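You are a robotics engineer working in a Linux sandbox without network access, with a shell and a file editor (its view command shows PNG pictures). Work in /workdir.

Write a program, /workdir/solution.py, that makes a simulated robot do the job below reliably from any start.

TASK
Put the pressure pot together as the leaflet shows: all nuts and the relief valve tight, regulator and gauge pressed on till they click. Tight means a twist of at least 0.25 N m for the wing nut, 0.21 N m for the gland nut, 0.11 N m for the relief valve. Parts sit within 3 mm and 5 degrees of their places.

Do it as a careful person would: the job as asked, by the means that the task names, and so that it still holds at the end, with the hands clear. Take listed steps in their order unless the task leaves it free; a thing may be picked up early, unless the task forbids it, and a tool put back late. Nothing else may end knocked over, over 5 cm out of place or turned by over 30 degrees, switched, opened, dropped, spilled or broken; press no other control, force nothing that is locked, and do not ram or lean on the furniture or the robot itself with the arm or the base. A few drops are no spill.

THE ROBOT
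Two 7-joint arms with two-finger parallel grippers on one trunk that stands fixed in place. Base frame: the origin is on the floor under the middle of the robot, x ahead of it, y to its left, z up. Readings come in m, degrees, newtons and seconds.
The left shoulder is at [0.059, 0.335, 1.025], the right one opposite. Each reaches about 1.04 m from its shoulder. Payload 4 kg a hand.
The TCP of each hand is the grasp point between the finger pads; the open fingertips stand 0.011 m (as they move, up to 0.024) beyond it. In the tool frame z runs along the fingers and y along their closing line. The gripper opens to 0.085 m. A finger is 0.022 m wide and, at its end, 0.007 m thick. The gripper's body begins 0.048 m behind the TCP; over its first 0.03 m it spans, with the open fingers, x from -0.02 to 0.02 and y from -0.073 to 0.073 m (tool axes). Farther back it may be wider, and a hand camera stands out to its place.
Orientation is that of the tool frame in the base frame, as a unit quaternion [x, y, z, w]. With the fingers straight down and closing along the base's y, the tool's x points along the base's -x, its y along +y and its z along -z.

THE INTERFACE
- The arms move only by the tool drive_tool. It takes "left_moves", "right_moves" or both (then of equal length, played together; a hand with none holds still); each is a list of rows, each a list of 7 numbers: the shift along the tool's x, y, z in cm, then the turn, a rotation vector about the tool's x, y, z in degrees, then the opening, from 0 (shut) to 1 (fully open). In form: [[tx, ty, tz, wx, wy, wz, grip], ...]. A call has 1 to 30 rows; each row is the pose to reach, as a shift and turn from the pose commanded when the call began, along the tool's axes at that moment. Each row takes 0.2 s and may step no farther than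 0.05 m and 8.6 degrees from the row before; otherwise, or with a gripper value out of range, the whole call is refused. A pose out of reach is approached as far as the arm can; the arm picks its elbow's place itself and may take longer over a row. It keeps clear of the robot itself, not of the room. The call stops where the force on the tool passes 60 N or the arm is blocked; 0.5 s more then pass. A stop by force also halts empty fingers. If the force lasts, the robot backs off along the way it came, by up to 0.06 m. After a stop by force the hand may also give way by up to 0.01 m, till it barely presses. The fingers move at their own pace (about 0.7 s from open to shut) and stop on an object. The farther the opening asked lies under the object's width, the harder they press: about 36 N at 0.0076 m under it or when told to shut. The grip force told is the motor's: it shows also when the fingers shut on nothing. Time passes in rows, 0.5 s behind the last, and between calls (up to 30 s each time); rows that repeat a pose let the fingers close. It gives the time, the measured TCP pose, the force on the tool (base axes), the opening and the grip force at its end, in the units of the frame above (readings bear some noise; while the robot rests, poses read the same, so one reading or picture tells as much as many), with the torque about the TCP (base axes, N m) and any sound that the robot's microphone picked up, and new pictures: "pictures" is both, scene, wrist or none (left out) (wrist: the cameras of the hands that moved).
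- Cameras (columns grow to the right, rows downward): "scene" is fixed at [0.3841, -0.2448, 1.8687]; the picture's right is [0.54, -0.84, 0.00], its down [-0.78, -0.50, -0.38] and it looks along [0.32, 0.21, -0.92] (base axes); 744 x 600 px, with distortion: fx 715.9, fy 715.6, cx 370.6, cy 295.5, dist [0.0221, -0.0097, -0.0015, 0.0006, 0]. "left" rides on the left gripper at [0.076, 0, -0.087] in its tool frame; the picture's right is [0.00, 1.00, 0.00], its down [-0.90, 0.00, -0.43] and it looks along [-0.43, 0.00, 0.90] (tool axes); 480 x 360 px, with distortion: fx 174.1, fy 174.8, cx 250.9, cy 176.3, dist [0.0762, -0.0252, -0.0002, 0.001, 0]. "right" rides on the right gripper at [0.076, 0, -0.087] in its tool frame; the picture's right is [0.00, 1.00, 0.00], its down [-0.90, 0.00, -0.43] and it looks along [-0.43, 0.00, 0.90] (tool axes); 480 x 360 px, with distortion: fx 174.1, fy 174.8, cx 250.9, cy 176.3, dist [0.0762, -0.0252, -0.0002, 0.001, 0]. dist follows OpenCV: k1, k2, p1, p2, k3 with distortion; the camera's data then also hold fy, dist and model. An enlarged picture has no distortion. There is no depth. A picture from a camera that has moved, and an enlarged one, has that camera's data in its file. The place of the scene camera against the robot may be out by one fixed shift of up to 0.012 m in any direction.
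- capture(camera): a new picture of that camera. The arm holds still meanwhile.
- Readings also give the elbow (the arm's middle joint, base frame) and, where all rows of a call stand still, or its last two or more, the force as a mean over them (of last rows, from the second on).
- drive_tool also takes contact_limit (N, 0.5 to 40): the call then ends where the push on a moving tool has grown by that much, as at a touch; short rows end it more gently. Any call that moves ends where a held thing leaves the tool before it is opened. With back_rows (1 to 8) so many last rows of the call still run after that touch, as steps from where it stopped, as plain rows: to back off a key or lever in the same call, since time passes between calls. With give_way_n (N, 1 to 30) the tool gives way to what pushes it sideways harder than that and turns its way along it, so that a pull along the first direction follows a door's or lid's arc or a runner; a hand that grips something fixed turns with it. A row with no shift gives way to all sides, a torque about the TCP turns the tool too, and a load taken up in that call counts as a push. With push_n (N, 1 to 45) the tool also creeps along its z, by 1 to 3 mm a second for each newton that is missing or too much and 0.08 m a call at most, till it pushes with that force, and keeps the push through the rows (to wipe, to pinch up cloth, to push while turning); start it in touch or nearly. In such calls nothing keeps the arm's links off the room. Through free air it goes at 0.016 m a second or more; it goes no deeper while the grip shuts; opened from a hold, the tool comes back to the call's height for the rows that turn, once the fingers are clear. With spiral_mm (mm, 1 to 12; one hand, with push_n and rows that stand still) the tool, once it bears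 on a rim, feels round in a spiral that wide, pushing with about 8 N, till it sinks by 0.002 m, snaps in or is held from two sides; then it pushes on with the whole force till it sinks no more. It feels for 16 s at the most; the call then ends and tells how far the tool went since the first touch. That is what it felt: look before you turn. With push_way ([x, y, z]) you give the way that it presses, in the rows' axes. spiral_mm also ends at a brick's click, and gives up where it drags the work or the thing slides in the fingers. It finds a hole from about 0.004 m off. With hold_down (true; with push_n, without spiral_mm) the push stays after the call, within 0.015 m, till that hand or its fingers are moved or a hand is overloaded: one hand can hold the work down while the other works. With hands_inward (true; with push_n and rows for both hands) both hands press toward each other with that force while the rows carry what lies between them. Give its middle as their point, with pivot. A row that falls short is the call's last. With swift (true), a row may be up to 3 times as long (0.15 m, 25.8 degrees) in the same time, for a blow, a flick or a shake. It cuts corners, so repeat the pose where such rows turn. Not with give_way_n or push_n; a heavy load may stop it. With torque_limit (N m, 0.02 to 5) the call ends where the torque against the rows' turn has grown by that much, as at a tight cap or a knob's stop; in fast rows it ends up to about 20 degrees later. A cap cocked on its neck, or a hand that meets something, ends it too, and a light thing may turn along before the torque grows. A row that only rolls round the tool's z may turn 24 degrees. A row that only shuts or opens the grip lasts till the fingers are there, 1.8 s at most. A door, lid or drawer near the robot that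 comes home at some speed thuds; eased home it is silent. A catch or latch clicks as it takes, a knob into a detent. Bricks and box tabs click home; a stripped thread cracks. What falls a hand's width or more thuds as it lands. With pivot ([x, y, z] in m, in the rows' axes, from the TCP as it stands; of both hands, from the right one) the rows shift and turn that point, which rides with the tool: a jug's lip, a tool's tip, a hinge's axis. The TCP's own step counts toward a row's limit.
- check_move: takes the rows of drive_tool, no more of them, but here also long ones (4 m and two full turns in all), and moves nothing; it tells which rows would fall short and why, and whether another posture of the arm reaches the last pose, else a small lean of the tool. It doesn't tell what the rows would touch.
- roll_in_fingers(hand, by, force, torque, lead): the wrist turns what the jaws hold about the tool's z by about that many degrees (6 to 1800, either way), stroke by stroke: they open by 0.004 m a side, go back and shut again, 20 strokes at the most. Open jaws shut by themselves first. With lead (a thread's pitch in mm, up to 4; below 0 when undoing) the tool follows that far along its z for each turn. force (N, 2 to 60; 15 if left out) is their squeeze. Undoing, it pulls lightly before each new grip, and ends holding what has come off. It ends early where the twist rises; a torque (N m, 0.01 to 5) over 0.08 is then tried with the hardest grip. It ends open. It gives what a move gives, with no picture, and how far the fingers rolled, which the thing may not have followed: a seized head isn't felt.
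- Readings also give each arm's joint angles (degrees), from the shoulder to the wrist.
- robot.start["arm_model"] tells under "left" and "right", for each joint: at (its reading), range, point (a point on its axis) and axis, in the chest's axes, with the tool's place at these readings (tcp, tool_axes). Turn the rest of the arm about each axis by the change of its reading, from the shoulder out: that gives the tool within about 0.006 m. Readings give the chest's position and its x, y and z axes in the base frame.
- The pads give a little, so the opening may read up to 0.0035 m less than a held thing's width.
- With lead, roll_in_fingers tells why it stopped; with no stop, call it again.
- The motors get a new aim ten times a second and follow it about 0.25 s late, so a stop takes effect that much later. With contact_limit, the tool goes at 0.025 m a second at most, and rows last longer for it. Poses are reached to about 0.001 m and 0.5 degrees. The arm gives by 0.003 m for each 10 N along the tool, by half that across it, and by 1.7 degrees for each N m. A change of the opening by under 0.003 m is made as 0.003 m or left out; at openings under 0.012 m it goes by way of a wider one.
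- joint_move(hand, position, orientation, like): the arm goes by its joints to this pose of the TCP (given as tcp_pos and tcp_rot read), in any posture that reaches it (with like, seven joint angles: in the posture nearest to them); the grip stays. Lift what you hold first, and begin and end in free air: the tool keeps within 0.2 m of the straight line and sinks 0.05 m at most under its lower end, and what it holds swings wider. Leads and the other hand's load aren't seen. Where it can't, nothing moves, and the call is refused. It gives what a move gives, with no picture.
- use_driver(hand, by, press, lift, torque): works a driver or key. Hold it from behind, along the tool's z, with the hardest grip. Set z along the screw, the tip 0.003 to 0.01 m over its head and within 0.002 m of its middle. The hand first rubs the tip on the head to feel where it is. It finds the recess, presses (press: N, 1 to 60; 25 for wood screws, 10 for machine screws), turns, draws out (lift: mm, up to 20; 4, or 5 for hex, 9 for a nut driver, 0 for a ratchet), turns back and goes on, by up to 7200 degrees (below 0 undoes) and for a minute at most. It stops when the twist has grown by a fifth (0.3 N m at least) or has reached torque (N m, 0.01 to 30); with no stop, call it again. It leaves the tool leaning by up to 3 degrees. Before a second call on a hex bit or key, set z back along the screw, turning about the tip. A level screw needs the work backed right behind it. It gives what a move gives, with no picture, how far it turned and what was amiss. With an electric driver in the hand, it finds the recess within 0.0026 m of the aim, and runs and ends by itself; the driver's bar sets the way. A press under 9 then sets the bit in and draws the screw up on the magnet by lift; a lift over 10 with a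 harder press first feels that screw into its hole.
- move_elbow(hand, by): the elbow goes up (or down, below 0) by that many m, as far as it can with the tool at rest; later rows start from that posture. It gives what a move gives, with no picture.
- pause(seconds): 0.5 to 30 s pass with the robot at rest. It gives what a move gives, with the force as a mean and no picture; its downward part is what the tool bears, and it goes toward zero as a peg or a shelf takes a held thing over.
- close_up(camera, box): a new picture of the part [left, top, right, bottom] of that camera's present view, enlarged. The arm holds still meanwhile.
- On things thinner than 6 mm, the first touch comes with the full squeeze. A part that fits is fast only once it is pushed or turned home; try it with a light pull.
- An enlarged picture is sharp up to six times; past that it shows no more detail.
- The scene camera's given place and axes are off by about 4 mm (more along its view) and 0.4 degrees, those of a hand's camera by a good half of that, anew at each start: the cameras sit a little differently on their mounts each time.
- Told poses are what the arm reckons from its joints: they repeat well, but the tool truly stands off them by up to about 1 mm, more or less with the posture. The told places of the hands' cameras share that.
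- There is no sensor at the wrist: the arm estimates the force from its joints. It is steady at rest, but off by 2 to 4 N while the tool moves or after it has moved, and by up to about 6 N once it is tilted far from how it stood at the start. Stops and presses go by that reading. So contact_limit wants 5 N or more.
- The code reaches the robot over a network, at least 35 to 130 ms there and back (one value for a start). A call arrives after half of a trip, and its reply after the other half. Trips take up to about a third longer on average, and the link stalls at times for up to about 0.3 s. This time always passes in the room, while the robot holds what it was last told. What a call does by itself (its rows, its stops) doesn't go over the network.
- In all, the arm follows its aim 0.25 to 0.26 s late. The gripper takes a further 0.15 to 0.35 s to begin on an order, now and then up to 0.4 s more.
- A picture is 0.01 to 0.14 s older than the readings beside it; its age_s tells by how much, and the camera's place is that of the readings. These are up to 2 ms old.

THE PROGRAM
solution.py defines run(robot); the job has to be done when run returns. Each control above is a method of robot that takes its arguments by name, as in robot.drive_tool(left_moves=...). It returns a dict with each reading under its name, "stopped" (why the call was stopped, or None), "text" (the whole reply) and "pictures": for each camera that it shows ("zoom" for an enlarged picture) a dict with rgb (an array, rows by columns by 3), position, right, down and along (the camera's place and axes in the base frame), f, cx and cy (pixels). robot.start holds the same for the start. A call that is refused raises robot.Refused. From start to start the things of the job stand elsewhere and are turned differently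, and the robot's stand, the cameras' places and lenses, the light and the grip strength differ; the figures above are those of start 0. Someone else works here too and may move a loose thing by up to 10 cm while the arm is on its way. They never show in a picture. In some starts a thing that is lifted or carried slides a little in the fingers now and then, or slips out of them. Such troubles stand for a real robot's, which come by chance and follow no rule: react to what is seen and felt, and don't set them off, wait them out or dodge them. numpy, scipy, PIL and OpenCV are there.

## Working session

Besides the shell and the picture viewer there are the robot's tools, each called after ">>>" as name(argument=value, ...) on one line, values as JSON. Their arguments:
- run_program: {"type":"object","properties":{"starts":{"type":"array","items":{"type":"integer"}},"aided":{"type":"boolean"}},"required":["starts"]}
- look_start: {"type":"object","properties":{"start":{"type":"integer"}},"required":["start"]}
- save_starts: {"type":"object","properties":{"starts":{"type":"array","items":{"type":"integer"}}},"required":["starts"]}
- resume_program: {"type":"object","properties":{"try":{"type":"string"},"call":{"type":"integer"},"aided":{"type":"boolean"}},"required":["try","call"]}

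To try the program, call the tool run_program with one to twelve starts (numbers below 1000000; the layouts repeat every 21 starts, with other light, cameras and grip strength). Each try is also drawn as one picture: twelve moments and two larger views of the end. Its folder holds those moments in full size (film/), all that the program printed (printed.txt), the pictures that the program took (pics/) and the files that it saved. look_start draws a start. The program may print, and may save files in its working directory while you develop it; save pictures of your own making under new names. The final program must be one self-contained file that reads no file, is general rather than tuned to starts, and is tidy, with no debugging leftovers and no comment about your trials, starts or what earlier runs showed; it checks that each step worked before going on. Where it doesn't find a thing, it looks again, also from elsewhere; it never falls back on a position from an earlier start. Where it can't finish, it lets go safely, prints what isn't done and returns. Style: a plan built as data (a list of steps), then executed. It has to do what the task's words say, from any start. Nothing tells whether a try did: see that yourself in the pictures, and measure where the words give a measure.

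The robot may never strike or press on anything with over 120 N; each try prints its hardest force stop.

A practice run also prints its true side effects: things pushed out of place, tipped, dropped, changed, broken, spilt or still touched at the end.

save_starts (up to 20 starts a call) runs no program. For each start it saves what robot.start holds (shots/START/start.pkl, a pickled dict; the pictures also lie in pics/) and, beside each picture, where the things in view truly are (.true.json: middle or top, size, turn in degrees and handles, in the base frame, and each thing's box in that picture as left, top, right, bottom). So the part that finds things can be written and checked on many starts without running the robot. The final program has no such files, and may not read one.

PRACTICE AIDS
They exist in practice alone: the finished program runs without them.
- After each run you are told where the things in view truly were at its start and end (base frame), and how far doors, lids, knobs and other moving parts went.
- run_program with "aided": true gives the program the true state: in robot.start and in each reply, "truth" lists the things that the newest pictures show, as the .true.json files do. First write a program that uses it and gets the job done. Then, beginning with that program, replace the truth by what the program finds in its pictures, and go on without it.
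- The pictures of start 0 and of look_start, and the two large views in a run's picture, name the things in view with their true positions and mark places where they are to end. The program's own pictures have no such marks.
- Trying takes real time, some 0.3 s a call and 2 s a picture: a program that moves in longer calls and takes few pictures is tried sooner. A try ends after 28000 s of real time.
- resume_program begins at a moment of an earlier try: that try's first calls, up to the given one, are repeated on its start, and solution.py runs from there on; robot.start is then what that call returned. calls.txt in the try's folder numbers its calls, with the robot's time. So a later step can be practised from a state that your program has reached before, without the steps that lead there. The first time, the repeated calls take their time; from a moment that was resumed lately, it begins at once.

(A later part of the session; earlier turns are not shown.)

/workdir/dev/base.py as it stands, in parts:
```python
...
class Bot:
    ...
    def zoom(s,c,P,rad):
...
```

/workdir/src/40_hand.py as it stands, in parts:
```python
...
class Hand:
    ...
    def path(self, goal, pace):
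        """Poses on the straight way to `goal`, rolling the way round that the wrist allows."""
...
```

View /workdir/runs/046_start192/film.png

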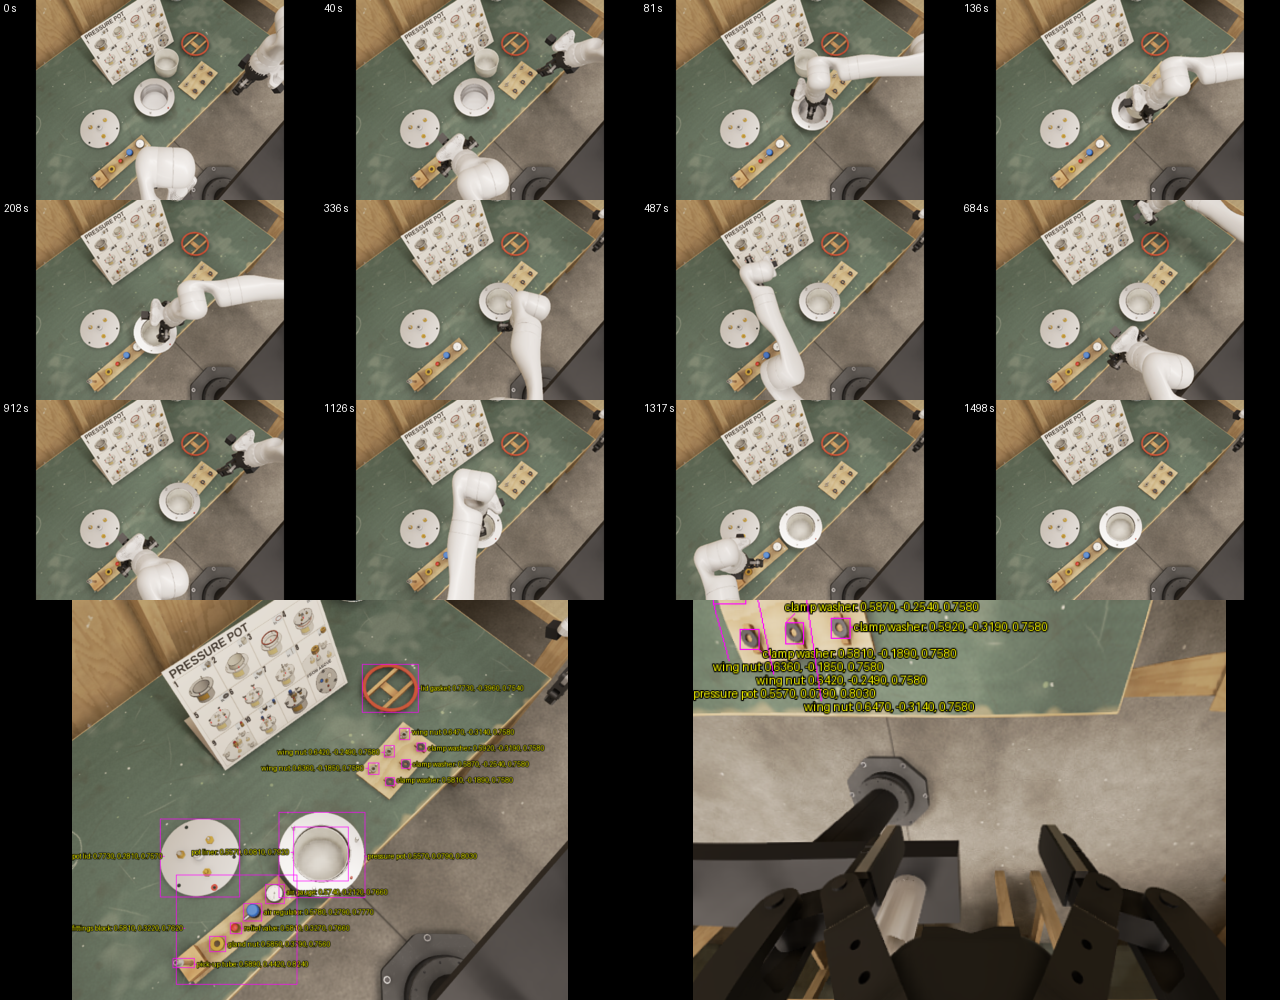

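```bash
cd /workdir && sed -n 20,130p runs/046_start192/calls.txt | awk '{printf "%s:%s:%s  ",$1,$2,substr($4,1,5)} END{print ""}'; cat src/70_crew.py
```

```text
20:48.3:close  21:53.0:drive  22:53.8:drive  23:54.9:pause  24:54.9:close  25:57.7:drive  26:61.9:drive  27:62.9:pause  28:63.8:drive  29:64.8:pause  30:65.8:drive  31:67.7:drive  32:68.8:pause  33:68.9:close  34:71.0:drive  35:72.0:pause  36:72.1:close  37:75.4:drive  38:76.5:pause  39:76.5:close  40:79.9:drive  41:81.0:pause  42:81.1:close  43:84.5:drive  44:85.5:pause  45:85.6:close  46:86.8:drive  47:90.4:drive  48:94.1:drive  49:95.2:pause  50:95.2:close  51:98.6:drive  52:99.7:pause  53:99.7:close  54:103.1:drive  55:104.2:pause  56:104.2:close  57:107.6:drive  58:108.7:pause  59:108.7:close  60:113.4:drive  61:117.7:drive  62:121.5:drive  63:122.5:pause  64:122.6:close  65:123.4:drive  66:124.5:pause  67:124.5:close  68:126.5:drive  69:127.7:drive  70:128.7:pause  71:128.8:close  72:129.8:drive  73:130.7:drive  74:131.7:drive  75:133.4:drive  76:136.0:drive  77:137.0:pause  78:137.1:close  79:140.7:drive  80:141.7:pause  81:141.8:close  82:141.9:close  83:142.9:drive  84:143.7:drive  85:145.4:drive  86:148.1:drive  87:149.2:pause  88:149.3:close  89:159.3:drive  90:160.4:pause  91:160.4:close  92:163.8:drive  93:164.8:pause  94:164.9:close  95:169.8:drive  96:171.3:drive  97:172.4:pause  98:172.4:close  99:183.4:drive  100:184.5:pause  101:184.5:close  102:190.7:drive  103:191.4:drive  104:192.5:pause  105:192.5:close  106:195.2:drive  107:200.0:drive  108:201.1:pause  109:201.8:drive  110:202.9:pause  111:203.8:drive  112:208.4:drive  113:209.4:pause  114:209.5:close  115:215.9:drive  116:216.9:pause  117:217.0:close  118:228.7:drive  119:231.9:drive  120:232.9:pause  121:233.0:close  122:236.4:drive  123:237.4:pause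  124:237.5:close  125:242.3:drive  126:243.8:drive  127:244.9:pause  128:244.9:close  129:278.5:drive  130:279.5:pause  

# ---------------------------------------------------------------- moving about and looking

CLEAR = 0.42             # the quality from which a sighting is believed
ALOFT = BENCH + 0.34     # a height at which an arm can swing freely
PARKED = {side: Pose((0.43, np.copysign(0.5, at[1]), 1.02), tool_axes(180)) for side, at in SHOULDERS.items()}


class Lost(Trouble):
    """A thing has to be looked for anew."""

    def __init__(self, part, why=None):
        super().__init__(why or f"the {part.kind} isn't where it was")
        part.missing = True


class Gone(Trouble):
    """A thing isn't to be seen anywhere on the bench."""


@dataclass
class Candidate:
    """Where a picture from that eye seems to show a part."""
    score: float
    kind: str
    pose: Pose
    eye: np.ndarray

    @property
    def middle(self):
        return self.pose(SHAPES[self.kind].middle)


def make_out(views, part):
    """How a part stands, leans or lies about where it was seen, from several pictures."""
    spot = np.array([*part.pose(part.shape.middle)[:2], outline(part.shape, part.pose)[:, 2].min()])

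    def refine(shape, poses):
        guess = likeliest(views, shape, poses, 3)
        return fit(views, shape, guess, (0.005,) * 3 + (0.2, 0.2, 0.1), reach=(6 if part.big else 3) * MM)

    def best(shape, tilts):
        sightings = []
        for view, tilt in product(views, tilts):
            pose = find_yaw(view, shape, scan(view, shape, part.fallen(spot, [tilt]), part.leeway)[0][1])
            sight = unit(view.eye - pose(shape.middle))
            sightings.append(refine(shape, [pose.shifted(sight * along * MM) for along in range(-20, 21, 2)]))
        pose = likeliest(views, shape, [seen.pose for seen in sightings])
        if shape.bar:
            ways = pose, pose.swung(turn(pose.R[:, 0], 180), pose(shape.middle))
            return refine(shape, [way.shifted(way.R[:, 2] * along * MM) for way in ways for along in range(-70, 71, 2)])
        return next(seen for seen in sightings if seen.pose is pose)

    seen = max(best(part.shape, [0]), best(FALLEN[part.kind], part.tilts), key=lambda seen: seen.quality)
    if seen.pose.tilt < (2 if part.big else UPRIGHT):
        seen.pose = find_yaw(views[0], part.shape, Pose.upright(seen.pose.p, seen.pose.yaw))
    return seen


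class Crew:
    """The two hands over the bench."""

    def __init__(self, robot):
        self.hands = {side: Hand(robot, side) for side in SHOULDERS}
        self.bench = Bench()
        self.pot = self.bench.pot
        self.doubts = []                             # the candidates that a closer look didn't bear out

    def travel(self, hand, goal, pace=0.04, z=None, opening=None):
        """Up (to the height `z`, or well over all things), across, opening the fingers if asked, and down to `goal`."""
        for _ in range(2):
            if hand.wound:
                hand.go(hand.aim.at_height(max(hand.aim.p[2], ALOFT)))
                hand.unwind(PARKED[hand.side].at_height(ALOFT))
            over = z or self.bench.safe_height(hand.aim, goal, hand.load)
            if hand.aim.p[2] < over - 3 * MM:
                hand.go(hand.aim.at_height(over), pace)
            hand.opening = opening or hand.opening
            if goal.p[2] < over - 3 * MM:
                hand.go(goal.at_height(over), pace)
            hand.go(goal, pace)
            if not hand.wound:
                return

    def carry(self, hand, goal):
        """Takes a load low over the bench, and lifts it to `goal` only beside the pot."""
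        via = self.bench.way_in(hand, goal)
        if via:
            self.travel(hand, via, pace=0.03, z=via.p[2])
        self.travel(hand, goal, pace=0.03)

    def park(self, hand):
        rest = PARKED[hand.side]
        if flat(hand.aim.p - rest.p) > 0.02:
            self.travel(hand, rest.at_height(max(rest.p[2], self.bench.safe_height(hand.aim, rest, hand.load))))

    def take_turn(self, hand):
        """Brings the other hand out of the way."""
        for other in self.hands.values():
            if other is not hand:
                self.park(other)

    def free_hand(self, point):
        return min(self.hands.values(), key=lambda hand: (hand.load is not None, flat(point - SHOULDERS[hand.side])))

    def look(self, hand, points, *subjects):
        """An enlarged picture of these things."""
        return hand.look(points, self.bench.cover(*subjects))

    @staticmethod
    def locate(view, part, radius, swing):
        """A standing part within `radius` and `swing` degrees of how it stood."""
        score, pose = scan(view, part.shape, [part.pose], radius)[0]
        guess = find_yaw(view, part.shape, pose, swing)
        seen = fit([view], part.shape, guess, (0.02, 0.02, 0.004, 0, 0, 0.1), reach=(6 if part.big else 3) * MM)
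        return seen if score > 0.3 else Sighting(seen.pose, 0.0)

    def sight(self, hand, part, radius, swing=180):
        """Measures anew where a part stands. Gives the picture."""
        view = self.look(hand, outline(part.shape, part.pose, radius), part)
        seen = self.locate(view, part, radius, swing)
        if seen.quality < CLEAR:
            raise Lost(part)
        if part is self.pot:
            seen = fit([view], part.shape, seen.pose.at_height(BENCH), (0.02, 0.02, 0, 0, 0, 0.1))
        part.pose = seen.pose
        return view

    def hover(self, hand, point, height, lean=0.0):
        """Puts the hand over a point, its camera on the far side."""
        R = tool_axes(bearing(hand.side, point) + 180, -lean)
        self.travel(hand, Pose(point + UP * height - R[:, 0] * 0.02, R), opening=FULL)

    # ------------------------------------------------------------ searching

    def candidates(self, hand, parts, middle, radius):
        """Where parts like these may be within a square. Those that have got lost may lean or lie."""
        kinds = {part.kind: part for part in parts}.values()
        reach = radius + max(part.shape.radius for part in kinds)
        view = self.look(hand, np.vstack([middle + CORNERS * reach + UP * z for z in (0, 0.06)]), *parts)
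        found = []
        for part in kinds:
            level = middle + UP * (max(part.levels[0], BENCH + 0.008 * (not part.big)) - BENCH)
            spots, spread = (middle + UP * 0.004 if part.home else level) + CORNERS * radius / 2, radius / 2 + 2 * MM
            trials = [(part.shape, [Pose(spot)]) for spot in spots]
            trials += [(FALLEN[part.kind], part.fallen(spot, part.tilts)) for spot in spots if part.home]
            hits = [(*hit, shape) for shape, poses in trials for hit in scan(view, shape, poses, spread, count=3)]
            for score, pose, shape in sorted(hits, key=lambda hit: -hit[0])[:12 if part.home else 8]:
                if score > 0.35:
                    shape = shape if part.big or shape.period < 360 else shape.plain
                    sway = 0.1 * (pose.tilt > 1)
                    seen = fit([view], shape, find_yaw(view, shape, pose), (0.005, 0.005, 0.004, sway, sway, 0.1))
                    found.append(Candidate(score * seen.quality, part.kind, seen.pose, view.eye))
        return found

    def explained(self, candidate):
        """Whether a known thing lies on the line of sight to it."""
        eye, pose = candidate.eye, candidate.pose
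        top = candidate.middle + UP * SHAPES[candidate.kind].height / 2 * pose.R[2, 2]
        beyond = eye + (top - eye) * (eye[2] - pose.p[2] - 4 * MM) / (eye[2] - top[2])
        return behind(self.bench.solids(sure=True), beyond[None], eye, 3 * MM)[0]

    def taken(self, kind, middle):
        """Whether a known part of that kind has its middle there."""
        return any(flat(self.bench.place_of(other)(other.shape.middle) - middle) < 0.008
                   for other in self.bench.parts
                   if other.kind == kind and self.bench.place_of(other) and not other.missing)

    def assign(self, found):
        """Gives the missing parts the best places that no other thing explains; lost ones after a closer look.
        Washers and wing nuts come last, since the top of a taller part may look like one."""
        for candidate in sorted(found,
                                key=lambda candidate: (candidate.kind in ("washer", "wing nut"), -candidate.score)):
            part = next((part for part in self.missing if part.kind == candidate.kind and not part.home), None)
            if part and candidate.score > 0.3 and not self.explained(candidate):
                pose, sight = candidate.pose, candidate.pose(UP * part.shape.height) - candidate.eye
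                level = part.levels[np.argmin(np.abs(part.levels - pose.p[2]))]
                part.pose, part.missing = pose.shifted(sight * (level - pose.p[2]) / sight[2]), False

        def trust(candidate):
            doubts = sum(candidate.kind == other.kind and flat(candidate.middle - other.middle) < 0.012
                         for other in self.doubts)
            return candidate.score * 0.5 ** (doubts + self.explained(candidate)) \
                * (not self.taken(candidate.kind, candidate.middle))
        for part in [part for part in self.missing if part.home]:
            for _ in range(3):
                best = max((candidate for candidate in found if candidate.kind == part.kind), key=trust, default=None)
                if not best or trust(best) < 0.17 or self.examine(part, best.pose):
                    break
                self.doubts.append(best)

    def examine(self, part, guess):
        """Looks from three sides where a lost part seems to be. True if it is there, and then has its pose."""
        middle, views = guess(part.shape.middle), []
        hand = self.free_hand(middle)
        self.take_turn(hand)
        part.pose = guess
        for lean in range(0, 60, 10):
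            R = tool_axes(bearing(hand.side, middle) + 180, -lean)
            tool = Pose(middle - R[:, 2] * (0.05 + part.shape.extent), R)
            tool = tool.at_height(max(tool.p[2], self.bench.safe_height(tool, tool)))
            if reach_left(hand.side, tool) > 0:
                break
        vantages = self.bench.vantages(hand.side, part, tool, overhead=False)
        for vantage in vantages[:1] + vantages[3:5]:
            self.travel(hand, vantage, opening=FULL)
            views.append(self.look(hand, outline(part.shape, guess, part.leeway), part))
        seen = make_out(views, part)
        if seen.quality > CLEAR and not self.taken(part.kind, seen.pose(part.shape.middle)):
            part.pose, part.missing = seen.pose, False
        return not part.missing

    def raise_camera(self, hand, eye):
        """Puts a hand's camera there, looking straight down."""
        R = tool_axes(180, -25.5)
        self.travel(hand, Pose(eye - R @ CAMERA.p, R), pace=0.045, opening=FULL)

    def survey(self, parts, ahead, aside):
        """Looks over the whole bench from one pair of places."""
        found = []
        big, small = [part for part in parts if part.big], [part for part in parts if not part.big]
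        for hand in self.hands.values():
            if hand.load or hand.aim.p[1] * np.sign(SHOULDERS[hand.side][1]) < 0.15:
                self.park(hand)
        for hand in self.hands.values():
            if hand.load is None:
                way = np.sign(SHOULDERS[hand.side][1])
                self.raise_camera(hand, np.array([ahead, way * aside, BENCH + 0.43]))
                if big:
                    found += self.candidates(hand, big, np.array([0.75, way * 0.24, BENCH]), 0.29)
                for x, y in product((0.615, 0.865), (0.14, 0.42)) if small else ():
                    found += self.candidates(hand, small, np.array([x, way * y, BENCH]), 0.14)
        return found

    @property
    def missing(self):
        return [part for part in [self.pot] + self.bench.parts if part.missing]

    def search(self):
        """Finds the missing parts: first near their last place, then all over the bench from several sides."""
        for part in self.missing:
            if part.pose:
                last = part.pose.at_height(BENCH).p
                hand = self.free_hand(last)
                self.take_turn(hand)
                self.raise_camera(hand, np.array([np.clip(last[0] - 0.1, 0.5, 0.7), last[1], BENCH + 0.38]))
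                self.assign(self.candidates(hand, [part], last, 0.125))
            if part.missing and part.home and not self.pot.missing:
                hand = self.free_hand(self.bench.deck)
                self.take_turn(hand)
                self.raise_camera(hand, self.bench.deck + (-0.04, 0, 0.3))
                self.assign([candidate for candidate in self.candidates(hand, [part], self.bench.deck, 0.095)
                             if flat(candidate.middle - self.bench.deck) < 0.1])
        found = []
        for ahead, aside in ((0.55, 0.24), (0.66, 0.36), (0.5, 0.16)):
            if self.missing:
                for part in self.bench.parts:        # till all have been found once, one may be taken for another
                    part.missing = part.missing or not part.home
                found += self.survey(self.missing, ahead, aside)
                self.assign(found)
        if self.missing:
            raise Gone("can't find the " + ", ".join(part.kind for part in self.missing))

    def measure_pot(self, hand):
        self.take_turn(hand)
        self.hover(hand, self.pot.pose.p, 0.24,
                   lean=10 + 120 * max(flat(self.pot.pose.p - SHOULDERS[hand.side]) - 0.62, 0))
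        self.sight(hand, self.pot, 0.025)

    def check_pot(self, hand, swing=0):
        """Measures the pot anew: it may have been nudged, and turned by up to `swing` degrees."""
        shape, play = self.pot.shape, (0.003, 0.003, 0.0002, 0, 0)
        view = self.look(hand, outline(shape, self.pot.pose, 0.005), self.pot)
        rim = fit([view], shape.plain, self.pot.pose, (*play, 0), reach=5 * MM)
        seen = fit([view], shape, find_yaw(view, shape, rim.pose, swing), (*play, 0.02), reach=2.5 * MM)
        if seen.quality < CLEAR:
            raise Lost(self.pot)
        self.pot.pose = seen.pose

    def calibrate(self, hand):
        """Finds how the hand's camera really sits, from views of the pot all round."""
        self.take_turn(hand)
        shape, views = self.pot.shape, []
        for roll, height in ((180, 0.08), (275, 0.032), (180, 0.032), (85, 0.032)):
            tool = Pose(self.pot.pose.p + UP * (shape.height + height),
                        tool_axes(bearing(hand.side, self.pot.pose.p) + roll))
            if views:
                hand.move(tool)
            else:
                self.travel(hand, tool, opening=FULL)
            views.append(self.look(hand, outline(shape, self.pot.pose, 0.01), self.pot))
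        guess = self.locate(views[0], self.pot, 0.015, 20).pose.at_height(BENCH)
        seen = fit(views, shape, guess, (0.02, 0.02, 0, 0, 0, 0.1), reach=8 * MM,
                   mount_play=(0.003,) * 3 + (0.005,) * 3)
        if seen.quality < 0.55:
            raise Lost(self.pot)
        hand.mount, self.pot.pose = views[0].mount, seen.pose

    def check_load(self, hand):
        """Measures how the part lies in the fingers."""
        load, part, shape = hand.load, hand.load.part, hand.load.part.shape
        around = outline(shape, hand.pose @ load.pose, 0.012)
        view = hand.look(np.vstack([around, around - UP * 0.012]), self.bench.cover(), past_load=False)
        hand.check_hold()
        tool = hand.pose
        was = tool @ load.pose
        spun = find_yaw(view, shape, was, 20 if load.quality else 0)
        axes = np.column_stack([np.cross(tool.R[:, 1], was.R[:, 2]), tool.R[:, 1], was.R[:, 2]])

        def change(seen):
            return np.linalg.norm(seen.pose.p - was.p), degrees_between(seen.pose.R[:, 2], was.R[:, 2])

        def best(guesses, play, **options):
            return max((fit([view], shape, guess, play, axes, **options) for guess in guesses),
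                       key=lambda seen: seen.quality - np.dot((3, 0.003), change(seen)))

        asides = (0,) if load.quality else (0, 1.2, -1.2)
        seen = best([spun.shifted(tool.R[:, 1] * y * MM) for y in asides], (0.001, 0.002, 0.0001, 0.003, 0.003, 0.02))
        steady = seen.quality > max(0.7 * load.quality, CLEAR)
        if steady and not load.quality:
            load.pose, load.quality = tool.inverse() @ seen.pose, seen.quality
        elif steady and change(seen)[0] < 0.6 * MM:
            twisted = wrap((was.inverse() @ seen.pose).yaw)
            load.pose = load.pose.spun(twisted if abs(twisted) > 1.2 else 0)
        else:
            sags = (0, 5, -5, 10, -10) if GRIPS[part.kind].wall else (0,)
            swung = [spun.swung(turn(axes[:, 1], swing) @ turn(axes[:, 0], sag), tool.p)
                     for swing in (0, 5, -5, 12, -12) for sag in sags]
            sunk = [likeliest([view], shape, [pose.shifted(-UP * slide * MM) for slide in range(3, 27, 2)], 3)
                    for pose in swung]
            seen = best([seen.pose] + swung + sunk,
                        (0.003, 0.002, 0.004, 0.1 if len(sags) > 1 else 0.02, 0.1, 0.05), reach=4 * MM)
            if seen.quality < CLEAR:
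                raise Trouble(f"the {part.kind} can't be made out in the fingers")
            load.pose, load.quality = tool.inverse() @ seen.pose, seen.quality
            if np.any(np.greater(change(seen), (1.2 * MM, 3))) and shape.height < 0.1 and not part.big:
                raise Trouble(f"the {part.kind} slid in the fingers")
```

```bash
cd /workdir && ls runs/046_start192/pics | grep png | sort -n | head -60 | tr '\n' ' '; cat dev/sheet.py; sed -n 1,324p src/75_job.py
```

```text
000_left.png 000_right.png 000_scene.png 005_zoom.png 006_zoom.png 007_zoom.png 009_zoom.png 010_zoom.png 016_zoom.png 017_zoom.png 019_zoom.png 020_zoom.png 021_zoom.png 027_zoom.png 032_zoom.png 043_zoom.png 046_zoom.png 050_zoom.png 054_zoom.png 057_zoom.png 064_zoom.png 068_zoom.png 071_zoom.png 075_zoom.png 082_zoom.png 085_zoom.png 090_zoom.png 098_zoom.png 101_zoom.png 102_zoom.png 109_zoom.png 113_zoom.png 116_zoom.png 121_zoom.png 125_zoom.png 129_zoom.png 140_zoom.png 143_zoom.png 148_zoom.png 151_zoom.png 156_zoom.png 160_zoom.png 164_zoom.png 175_zoom.png 186_zoom.png 190_zoom.png 193_zoom.png 197_zoom.png 201_zoom.png 204_zoom.png 208_zoom.png 212_zoom.png 215_zoom.png 219_zoom.png 224_zoom.png 227_zoom.png 230_zoom.png 235_zoom.png 239_zoom.png 243_zoom.png import sys,glob,cv2,numpy as np,os
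run=sys.argv[1]
run=sorted(glob.glob('/workdir/runs/*'))[int(run)] if run.startswith('-') else glob.glob('/workdir/runs/%03d_*'%int(run))[0]
pat=sys.argv[2]; cols=int(sys.argv[3]); 
f=sorted(x for x in glob.glob(run+'/pics/*'+pat+'*.png'))
if len(sys.argv)>4 and sys.argv[4]!='all':
    sel=sys.argv[4]
    f=eval('f['+sel+']') if ':' in sel else [f[int(i)] for i in sel.split(',')]
W=int(sys.argv[5]) if len(sys.argv)>5 else 480; H=W*3//4
ims=[]
for x in f:
    im=cv2.resize(cv2.imread(x),(W,H),interpolation=cv2.INTER_AREA); cv2.putText(im,os.path.basename(x)[:-4],(4,16),0,0.5,(0,255,255),1); ims.append(im)
while len(ims)%cols: ims.append(np.zeros_like(ims[0]))
cv2.imwrite('/tmp/a.png',np.vstack([np.hstack(ims[i:i+cols]) for i in range(0,len(ims),cols)])); print(run,len(f),cv2.imread(f[0]).shape)


# ---------------------------------------------------------------- doing it

@dataclass
class Work:
    """How far a step has come."""
    step: Step
    part: Part
    failed: list = field(default_factory=list)       # the tool's axes in the grasps tried
    cramped: bool = False                            # it can't be taken where it stands the way it is to be fitted
    hand: Hand = None                                # that put the part on
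    grasp: Pose = None                               # where its tool last held it, in the pot's frame
    stroke: float = 0                                # degrees that the wrist may still turn it on
    fast: bool = False                               # felt to be tight, or heard to click


class Job(Crew):
    def prepare(self):
        """Finds everything, brings the pot into reach and calibrates the cameras on it."""
        self.search()
        self.bench.note_homes()
        self.persist(self.draw_pot)
        self.calibrate_all()

    def calibrate_all(self):
        for hand in sorted(self.hands.values(), key=lambda hand: flat(hand.aim.p - self.pot.pose.p)):
            self.persist(lambda: self.calibrate(hand))

    def persist(self, action):
        """Does an action, putting things right and trying again if it goes wrong."""
        troubles = []
        while len(troubles) < 12 and sum(isinstance(trouble, Gone) for trouble in troubles) < 2:
            try:
                if troubles:
                    self.recover()
                return action()
            except Trouble as trouble:
                print(f"trouble: {trouble}")
                troubles.append(trouble)
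        raise troubles[-1]

    def recover(self):
        """Frees the hands and finds what is missing."""
        for hand in self.hands.values():
            if hand.lost_load:
                part = hand.load.part
                part.pose, part.missing = Pose.upright((hand.pose @ hand.load.pose).at_height(BENCH).p), True
                hand.load = None
            elif hand.load and not self.pot.missing:
                self.put_back(hand)
                self.measure_pot(hand)
        pot_moved = self.pot.missing
        self.search()
        if pot_moved:
            self.draw_pot()

    def put_back(self, hand):
        """Sets the load down where it can be taken anew."""
        load, part = hand.load, hand.load.part
        goal = self.bench.best_rest(hand.side, load, hand.aim @ load.pose)
        rise = 0.045 if part.kind == "tube" and goal.tilt < UPRIGHT else 0.025
        self.travel(hand, goal.shifted(UP * (rise + 0.02)) @ load.pose.inverse())
        part.pose = self.lower(hand, goal, rise, 0, 4 * MM, slack=0.028)
        hand.load = None
        hand.set_fingers(load.gap + 0.012)
        hand.go(hand.aim.shifted(hand.aim.R[:, 2] * -0.03))

    def clear_hands(self):
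        """Sets down what the hands still hold, and takes them away from the work."""
        for hand in sorted(self.hands.values(), key=lambda hand: hand.aim.p[2]):
            with suppress(Trouble):
                if hand.load and not hand.lost_load:
                    self.put_back(hand)
            with suppress(Trouble):
                if hand.load and not hand.lost_load:
                    hand.touch(hand.aim.at_height(BENCH + 0.025))
                    hand.set_fingers(hand.gap + 0.012)
                hand.load = None
                self.park(hand)

    def draw_pot(self, wanted=None):
        """Slides the pot to where the hands can work on it."""
        hand = self.free_hand(self.pot.pose.p + (0, -0.03, 0))
        self.measure_pot(hand)
        spot = self.bench.best_spot(wanted)
        for _ in range(3):
            enough = min(self.bench.spot_margin(spot, wanted) - 2.5 * MM, 0.012)
            if self.bench.spot_margin(self.pot.pose.p, wanted) > enough:
                return
            (self.slide_open_pot if self.pot.kind == "pot" else self.slide_closed_pot)(hand, spot - self.pot.pose.p)
            self.pot.pose = self.pot.pose.shifted(spot - self.pot.pose.p)
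            self.measure_pot(hand)

    def slide_open_pot(self, hand, by):
        """Tows it with two fingers behind its near wall."""
        way, tools = unit(by), []
        for lean, turned in product((0, 10, 20, 30), (0, 180)):
            R = turn(np.cross(unit((self.pot.pose.p - SHOULDERS[hand.side]) * [1, 1, 0]), UP), lean) \
                @ tool_axes(heading(by) + turned)
            tools.append(Pose(self.pot.pose.p + UP * 0.086 + way * 0.028 - R[:, 2] * 0.02, R))
        tool = max(tools, key=lambda tool: min(reach_left(hand.side, tool.shifted(UP * 0.07)), 0.004,
                                               spin_left(hand.side, tool) * MM))
        hand.opening = 0.05
        self.travel(hand, tool.shifted(UP * 0.05))
        self.sight_again(hand)
        if not hand.move(tool, contact_limit=10):
            raise Lost(self.pot)
        hand.shift(by + way * 0.018, pace=0.008)
        hand.shift(way * -0.015)

    def sight_again(self, hand):
        """Makes sure that the pot hasn't been moved."""
        before = self.pot.pose
        self.sight(hand, self.pot, 0.012, 20)
        if flat(self.pot.pose.p - before.p) > 0.008:
            raise Lost(self.pot)

    def slide_closed_pot(self, hand, by):
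        """Takes it by the boss of its lid."""
        pot, grip = self.pot.pose, GRIPS["lid"]
        tools = [pot.shifted(UP * LID_SEAT * MM) @ grasp_on(grip, yaw, 0) for yaw in range(0, 360, 10)]
        tool = max(tools, key=lambda tool: min(self.bench.room_for(tool, 0.038, None), spin_left(hand.side, tool) * MM))
        hand.opening = 0.038
        self.travel(hand, tool.shifted(UP * 0.06))
        self.sight_again(hand)
        if not hand.move(tool, contact_limit=10):
            raise Lost(self.pot)
        hand.set_fingers(0)
        hand.shift(by, pace=0.005)
        hand.set_fingers(0.038)

    # ------------------------------------------------------------ taking and bringing

    def choose(self, work, planner):
        """The hand that is to take a part, opened for it, and its grasp. Slides the pot aside if that is in the way."""
        part, grip = work.part, work.part.grip
        room, side, grasp = planner(work.step, part, work.failed)
        beside_pot = flat(part.waist - self.pot.pose.p) < 0.15
        if (room < -1.5 * MM or room < 1.5 * MM and beside_pot) and not self.bench.on_pot(part):
            self.draw_pot(part)
            room, side, grasp = planner(work.step, part, work.failed)
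        work.cramped = room < (-1.5 if planner == self.bench.best_grasp else -5) * MM
        if work.cramped:
            raise Lost(part, f"there is no room to take the {part.kind}")
        hand = self.hands[side]
        self.take_turn(hand)
        hand.opening = (grip.width + 2 * grip.room) * MM
        return hand, grasp

    def approach(self, work):
        """Brings a hand over a standing part and looks at it. Gives the hand, its grasp on the part and the picture."""
        part = work.part
        for _ in range(4):
            (hand, grasp), before = self.choose(work, self.bench.best_grasp), part.pose
            tool = part.pose @ grasp
            high = tool.at_height(self.bench.safe_height(tool, tool))
            vantage = self.bench.vantages(hand.side, part, high, overhead=work.step.way == "press_on")[0]
            self.travel(hand, vantage)
            view = self.sight(hand, part, 0.015)
            if flat(part.pose.p - before.p) < 0.008 and abs(wrap(part.pose.yaw - before.yaw, part.shape.period)) < 10:
                part.pose = Pose(part.pose.p, before.R).spun(wrap(part.pose.yaw - before.yaw, part.shape.period))
                if vantage is not high:
                    self.travel(hand, high)
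                return hand, grasp, view
        raise Lost(part)

    @staticmethod
    def close_on(hand, part, grasp, slack):
        """Feels down to a grasp, or to within `slack` over it, and takes the part in the fingers."""
        grip, tool = part.grip, part.pose @ grasp
        hand.touch(tool)
        if hand.pose.p[2] > tool.p[2] + slack:
            raise Lost(part, f"the fingers met something beside the {part.kind}")
        hand.set_fingers(max(grip.width - grip.squeeze, 0) * MM)
        if not max(grip.width - 3.5, 1) * MM < hand.gap < (grip.width + 3) * MM:
            hand.set_fingers((grip.width + 2 * grip.room) * MM)
            raise Lost(part, f"the fingers didn't close on the {part.kind}")
        inside = hand.pose.inverse() @ part.pose
        inside.p[1] = grasp.inverse().p[1]
        hand.load, part.pose = Load(part, inside, hand.gap), None

    def pick_fallen(self, work):
        hand, grasp = self.choose(work, self.bench.best_rescue)
        tool = work.part.pose @ grasp
        work.failed.append(tool.R)
        self.travel(hand, tool.shifted(tool.R[:, 2] * -0.035))
        hand.go(tool.shifted(tool.R[:, 2] * -0.02))
        self.close_on(hand, work.part, grasp, 6 * MM)
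        hand.go(hand.aim.shifted(UP * 0.015), pace=0.01)
        return hand

    def pick(self, work):
        """Takes a part the way it is to be fitted. Lying or cramped, any but the tube is first stood in the open."""
        part, grip = work.part, GRIPS[work.part.kind]
        if part.pose.tilt > UPRIGHT or work.cramped:
            hand = self.pick_fallen(work)
            if part.kind == "tube" and self.bench.best_seat(work.step, hand.side, hand.load)[0] > 0:
                return hand
            self.put_back(hand)
            work.failed.clear()
            if part.pose.tilt > UPRIGHT:
                raise Lost(part, f"the {part.kind} doesn't stand yet")
        hand, grasp, view = self.approach(work)
        shows, views = self.bench.viewer(part), [view]
        work.failed.append(hand.aim.R)
        hand.move((part.pose @ grasp).shifted(UP * max(0.02, part.shape.height - grip.tips * MM + 0.008)))
        if shows(hand.pose) > 0.7:
            views.append(self.sight(hand, part, 0.005, 0))
        self.settle(part, views)
        if flat(part.pose.p - part.home.p) < 0.012:
            part.home = part.pose.at_height(part.home.p[2])
        self.close_on(hand, part, grasp, 2.7 * MM)
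        if shows(hand.pose) > 0.7:
            self.check_load(hand)
        hand.go(hand.aim.shifted(UP * 0.015), pace=0.01)
        return hand

    def settle(self, part, views):
        """Fixes a standing part's height from all pictures, and its place from the nearest one."""
        pose = fit(views, part.shape, part.pose, (0.02, 0.02, 0.004, 0, 0, 0.1)).pose
        level = min([*part.levels, self.bench.deck[2]], key=lambda level: abs(level - pose.p[2]))
        if abs(level - pose.p[2]) < 3 * MM:
            pose = pose.at_height(level)
        part.pose = fit(views[-1:], part.shape, pose, (0.02, 0.02, 0.0002, 0, 0, 0.1)).pose

    def line_up(self, hand, step):
        """Carries the load to just over its place. Gives its seat in the base frame."""
        load = hand.load
        self.take_turn(hand)
        seat = self.bench.best_seat(step, hand.side, load)[1]
        over = (self.pot.pose @ seat).shifted(UP * ((step.mouth - step.at[2]) * MM + 0.025))
        tool = over @ load.pose.inverse()
        aside = unit(tool.R[:, 0] * [1, 1, 0]) * -(0.06 if step.kind == "lid" else 0.025)
        high = tool.shifted(aside).at_height(max(tool.p[2], self.bench.safe_height(hand.aim, tool, load)))
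        self.carry(hand, high)
        self.check_load(hand)
        if high.p[2] > tool.p[2] + 0.015:
            hand.go(over.shifted(aside) @ load.pose.inverse(), pace=0.03)
            self.check_load(hand)
        self.check_pot(hand)
        if load.part.big:
            return self.pot.pose @ seat
        view = self.look(hand, self.pot.pose(np.array([*step.at[:2], min(step.mouth - 8, 130)]) * MM) + BALL * 0.03,
                         self.pot)
        mouth = self.pot.shape.near(step.at, 14)
        return fit([view], mouth, self.pot.pose, (0.001, 0.001, 0.0002, 0, 0, 0), reach=1.2 * MM).pose @ seat

    def lower(self, hand, goal, rise, short, beyond, slack):
        """Lowers the load from `rise` over its goal to `short` over it, or by `beyond` more if it doesn't
        touch. Where it is held up by over `slack`, it tries a little aside. Gives the goal that worked."""
        load = hand.load
        along, across = unit(hand.aim.R[:, 0] * [1, 1, 0]), hand.aim.R[:, 1]
        for tries, (a, b) in enumerate([(0, 0), (0, 0), (1, 0), (-1, 0), (0, 1), (0, -1), (2, 0), (-2, 0)]):
            aim = goal.shifted((a * along + b * across) * 0.9 * MM)
            if tries:
                hand.shift(UP * 0.008, pace=0.01)
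                self.check_load(hand)
            for height in (0.012, 0.002):
                hand.go(aim.shifted(UP * (rise + height)) @ load.pose.inverse(), pace=0.02)
            hand.touch(aim.shifted(UP * (short - beyond)) @ load.pose.inverse())
            hand.check_hold()
            if (hand.pose @ load.pose).p[2] - goal.p[2] < short + slack:
                return aim
        raise Trouble(f"the {load.part.kind} doesn't go on")

    def put_on(self, work, beyond=3 * MM):
        """Brings the part onto its place, and still holds it there."""
        step = work.step
        hand = next((hand for hand in self.hands.values() if hand.load), None) or self.pick(work)
        rise, short = (step.mouth - step.at[2]) * MM, step.short * MM
        goal = self.lower(hand, self.line_up(hand, step), rise, short, beyond,
                          np.clip((rise - short) / 2, 1.7 * MM, 4 * MM))
        work.part.seat, work.hand, work.fast, hand.load = self.pot.pose.inverse() @ goal, hand, False, None

    def let_go(self, work):
        step = work.step
        work.grasp = self.pot.pose.inverse() @ work.hand.aim
        work.hand.set_fingers((step.thread.swing if step.thread else GRIPS[step.kind].width + 7) * MM)

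    def grip_again(self, work):
        hand, tool = work.hand, self.pot.pose @ work.grasp
        hand.opening = (work.step.thread.swing if work.step.thread else GRIPS[work.step.kind].width + 7) * MM
        self.travel(hand, tool.shifted(UP * 0.03))
        hand.touch(tool)
        hand.set_fingers(0)

    def sight_seated(self, hand, part, swing):
        """The part where it should sit, turned by up to `swing` degrees and perhaps not quite down."""
        shape, goal = part.shape, self.bench.place_of(part)
        view = self.look(hand, outline(shape, goal, 0.015), part)
        goal = find_yaw(view, shape, goal, swing)
        play = 0.001 if part.big else 0.0002
        return max((fit([view], shape, goal.shifted(UP * rise * MM), (play, play, 0.003, 0.02, 0.02, 0.1))
                    for rise in (0, 2.5, 5, 8)), key=lambda seen: seen.quality)

    def inspect(self, work):
        """Makes sure, from several sides if need be, that a part is on its place. Gives its height over its seat."""
        hand, step, part = work.hand, work.step, work.part
        tool, loose = self.pot.pose @ work.grasp, step.way == "press_on" and not work.fast
        top = self.bench.place_of(part).p[2] + part.shape.height + (0.09 if part.big else 0.035)
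        tool = tool.at_height(max(top, self.bench.safe_height(tool, tool)))
        self.take_turn(hand)
        for vantage in [tool] * (not loose) + self.bench.vantages(hand.side, part, tool, overhead=True)[:3:2]:
            self.travel(hand, vantage)
            if step.kind != "lid":
                self.check_pot(hand, 10)
                part.seat = Pose(np.array(step.at) * MM, part.seat.R)
            goal, seen = self.bench.place_of(part), self.sight_seated(hand, part, 180 if step.thread else 45 * loose)
            if seen.quality > CLEAR and flat(seen.pose.p - goal.p) < 2.2 * MM and seen.pose.tilt < 4:
                part.seat = self.pot.pose.inverse() @ Pose.upright(goal.p, seen.pose.yaw)
                return seen.pose.p[2] - goal.p[2]
        part.pose, part.seat = seen.pose, None
        raise Lost(part)

    # ------------------------------------------------------------ the ways to fit a part

    def run_round(self, work):
        """Runs the shut fingertips round inside a ring, so that it drops over the lip everywhere."""
        hand, ring = work.hand, self.bench.place_of(work.part)
        middle = Pose(ring.p + UP * (0.0036 + tip_length(0)), tool_axes(swing_and_twist(hand.aim.R)[1]))
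        poses = []
        for angle in range(0, 460, 11):
            corner = np.abs(toward(angle) @ middle.R) @ FINGERTIPS
```

```bash
cd /workdir && python3 - <<'EOF'
import glob,cv2,numpy as np,os
f=sorted(glob.glob('runs/046_start192/pics/*zoom.png'),key=lambda x:int(os.path.basename(x).split('_')[0]))
f=[x for x in f if 82<=int(os.path.basename(x).split('_')[0])<=204]
W,H=300,225
ims=[]
for x in f:
    im=cv2.resize(cv2.imread(x),(W,H),interpolation=cv2.INTER_AREA); cv2.putText(im,os.path.basename(x)[:3],(4,16),0,0.5,(0,255,255),1); ims.append(im)
cols=5
while len(ims)%cols: ims.append(np.zeros_like(ims[0]))
cv2.imwrite('/tmp/a.png',np.vstack([np.hstack(ims[i:i+cols]) for i in range(0,len(ims),cols)]))
EOF
sed -n 1,135p src/60_bench.py
```

```text
# ---------------------------------------------------------------- what stands on the bench

FRONT = 0.495                                        # the bench's edge
LEVELS = {"pot": (0,), "closed pot": (0,), "liner": (0,), "lid": (0,), "gasket": (12, 0), "washer": (16, 8, 0)}
ON_BOARD = (8, 0)                                    # mm over the bench at which the parts can rest
DECKS = {"pot": 102, "closed pot": LID_SEAT + 6}     # and on the pot
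ANY_TILT = (22, 45, 68, 90)                          # degrees at which they can lean or lie
TILTS = {"liner": (90,), "gasket": (7, 15, 25), "lid": (7, 15, 25), "washer": (20, 40), "wing nut": (25, 90, 126),
         "tube": (60, 88), "gland nut": (*ANY_TILT, 180), "gauge": (*ANY_TILT, 180)}
STEADY = {"wing nut": 24, "gland nut": 15}           # degrees of tilt from which they drop back upright
UPRIGHT = 6                                          # degrees of tilt that don't count


@dataclass(eq=False)
class Part:
    kind: str
    pose: Pose = None            # where it was last seen
    missing: bool = True         # whether it has to be looked for
    home: Pose = None            # where it stood at first
    seat: Pose = None            # where it sits in the pot's frame, once it is fitted

    @property
    def shape(self):
        return SHAPES[self.kind]

    @property
    def big(self):
        return self.shape.radius > 0.05

    @property
    def levels(self):
        return BENCH + np.array(LEVELS.get(self.kind, ON_BOARD)) * MM

    @property
    def tilts(self):
        return TILTS.get(self.kind, ANY_TILT)

    @property
    def grip(self):
        return ACROSS_WINGS if self.kind == "wing nut" and abs(self.pose.R[2, 0]) > 0.6 else GRIPS[self.kind]

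    @property
    def waist(self):
        return self.pose(UP * self.grip.waist * MM)

    @property
    def leeway(self):
        """How far off a first glimpse of it may be."""
        return 0.045 if self.kind == "tube" else 0.018

    def resting(self, spot, R):
        """Its pose at rest over a spot, with these axes."""
        return Pose(spot - [*(R @ self.shape.middle)[:2], outline(self.shape, Pose(R=R))[:, 2].min()], R)

    def fallen(self, spot, tilts):
        """The poses in which it may lean or lie over a spot."""
        poses = []
        for tilt in tilts:
            tilted = self.resting(np.zeros(3), turn((0, 1, 0), tilt))
            girth = 2 * np.pi * self.shape.extent * np.sin(np.radians(tilt))
            count = 1 if tilt % 180 == 0 else 8 + int(girth / (4 * MM))
            poses += [Pose.upright(spot, yaw) @ tilted for yaw in np.arange(count) * 360 / count]
        return poses


def cylinders(shape, pose):
    """Upright cylinders (x, y, r, z0, z1) that hold a part at that pose."""
    pieces = [(x, y, r, a, b) for x, y, r, z0, z1 in shape.solids
              for cuts in [np.linspace(z0, z1, 2 + int((z1 - z0) * flat(pose.R[:, 2]) / r))]
              for a, b in zip(cuts, cuts[1:])]
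    x, y, r, z0, z1 = np.transpose(pieces)
    low, high = pose(np.column_stack([x, y, z0])), pose(np.column_stack([x, y, z1]))
    rim = r * flat(pose.R[:, 2])
    return np.column_stack([(low + high)[:, :2] / 2, r + np.hypot(*(high - low)[:, :2].T) / 2,
                            np.minimum(low[:, 2], high[:, 2]) - rim, np.maximum(low[:, 2], high[:, 2]) + rim])


def clearance(points, obstacles):
    """The least distance from these points to upright cylinders; below 0 inside."""
    middle = points.mean(0)
    near = np.hypot(*(obstacles[:, :2] - middle[:2]).T) - obstacles[:, 2] < np.ptp(points[:, :2], axis=0).max() + 0.03
    if not near.any():
        return 0.03
    x, y, r, z0, z1 = obstacles[near].T[:, :, None]
    side = np.hypot(points[:, 0] - x, points[:, 1] - y) - r
    ends = np.maximum(z0 - points[:, 2], points[:, 2] - z1)
    return float(min(0.03, np.where((side > 0) & (ends > 0), np.hypot(side, ends), np.maximum(side, ends)).min()))


def rim_of(middle, along, length, width):
    """The rim of a low board, as upright cylinders."""
    corners = Pose.upright(middle, heading(along))(CORNERS * [length / 2 - 0.01, width / 2 - 0.01, 0])
    return [[x, y, 0.01, 0, BENCH + 0.007] for a, b in zip(corners[[0, 1, 3, 2]], corners[[1, 3, 2, 0]])
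            for x, y, _ in np.linspace(a, b, int(flat(a - b) / 0.01))]


def grasp_on(grip, yaw, lean, side=1, aside=0):
    """The tool's pose in the frame of a part that it grips."""
    R = tool_axes(yaw, lean)
    depth = 7.0 if lean else 2.0                     # of the pad's point that comes to lie on the part's axis
    height = grip.tips + 11 * np.sin(np.radians(abs(lean))) + depth * np.cos(np.radians(lean))
    pad = UP * height + R[:, 1] * side * grip.wall + toward(yaw) * aside
    return Pose(pad * MM - R[:, 2] * (tip_length(grip.width * MM) - depth * MM), R)


def headroom(tool, over=0.022):
    """How far the hand's body keeps above what stands that far `over` the bench; below 0 if it slants too much."""
    points = hand_points(FULL)
    return min(tool(points[points[:, 2] < -0.045])[:, 2].min() - BENCH - over, (tool.tilt - 123) * MM)


def righted(load, now):
    """The most upright axes with which a hand can leave its load, now at that pose, on the bench."""
    steady = STEADY.get(load.part.kind, 0)
    for tilt in sorted({0, steady / 2, steady, *(90,) * (now.tilt > 110)}):
        R = turn((0, 1, 0), tilt) @ turn(UP, -heading(load.pose.R[2]))
        if headroom(load.part.resting(UP * BENCH, R) @ load.pose.inverse(), 0.006) > 0:
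            return R
    return now.R


def shunned(tool, failed):
    """What it counts against a tool's pose that its fingers closed the same way in grasps that failed."""
    return 25 * sum(int(abs(along) > 0.85) + int(along > 0.85) for along in (R[:, 1] @ tool.R[:, 1] for R in failed))


class Bench:
    """Where the things are, and where the hands have room among them."""

    def __init__(self):
        self.pot = Part("pot")
        self.parts = [Part(step.kind) for step in PLAN]
        self.stands = np.zeros((0, 5))               # what holds the tube and the washers
        self.boards = np.zeros((0, 5))               # what the other parts wait on
```

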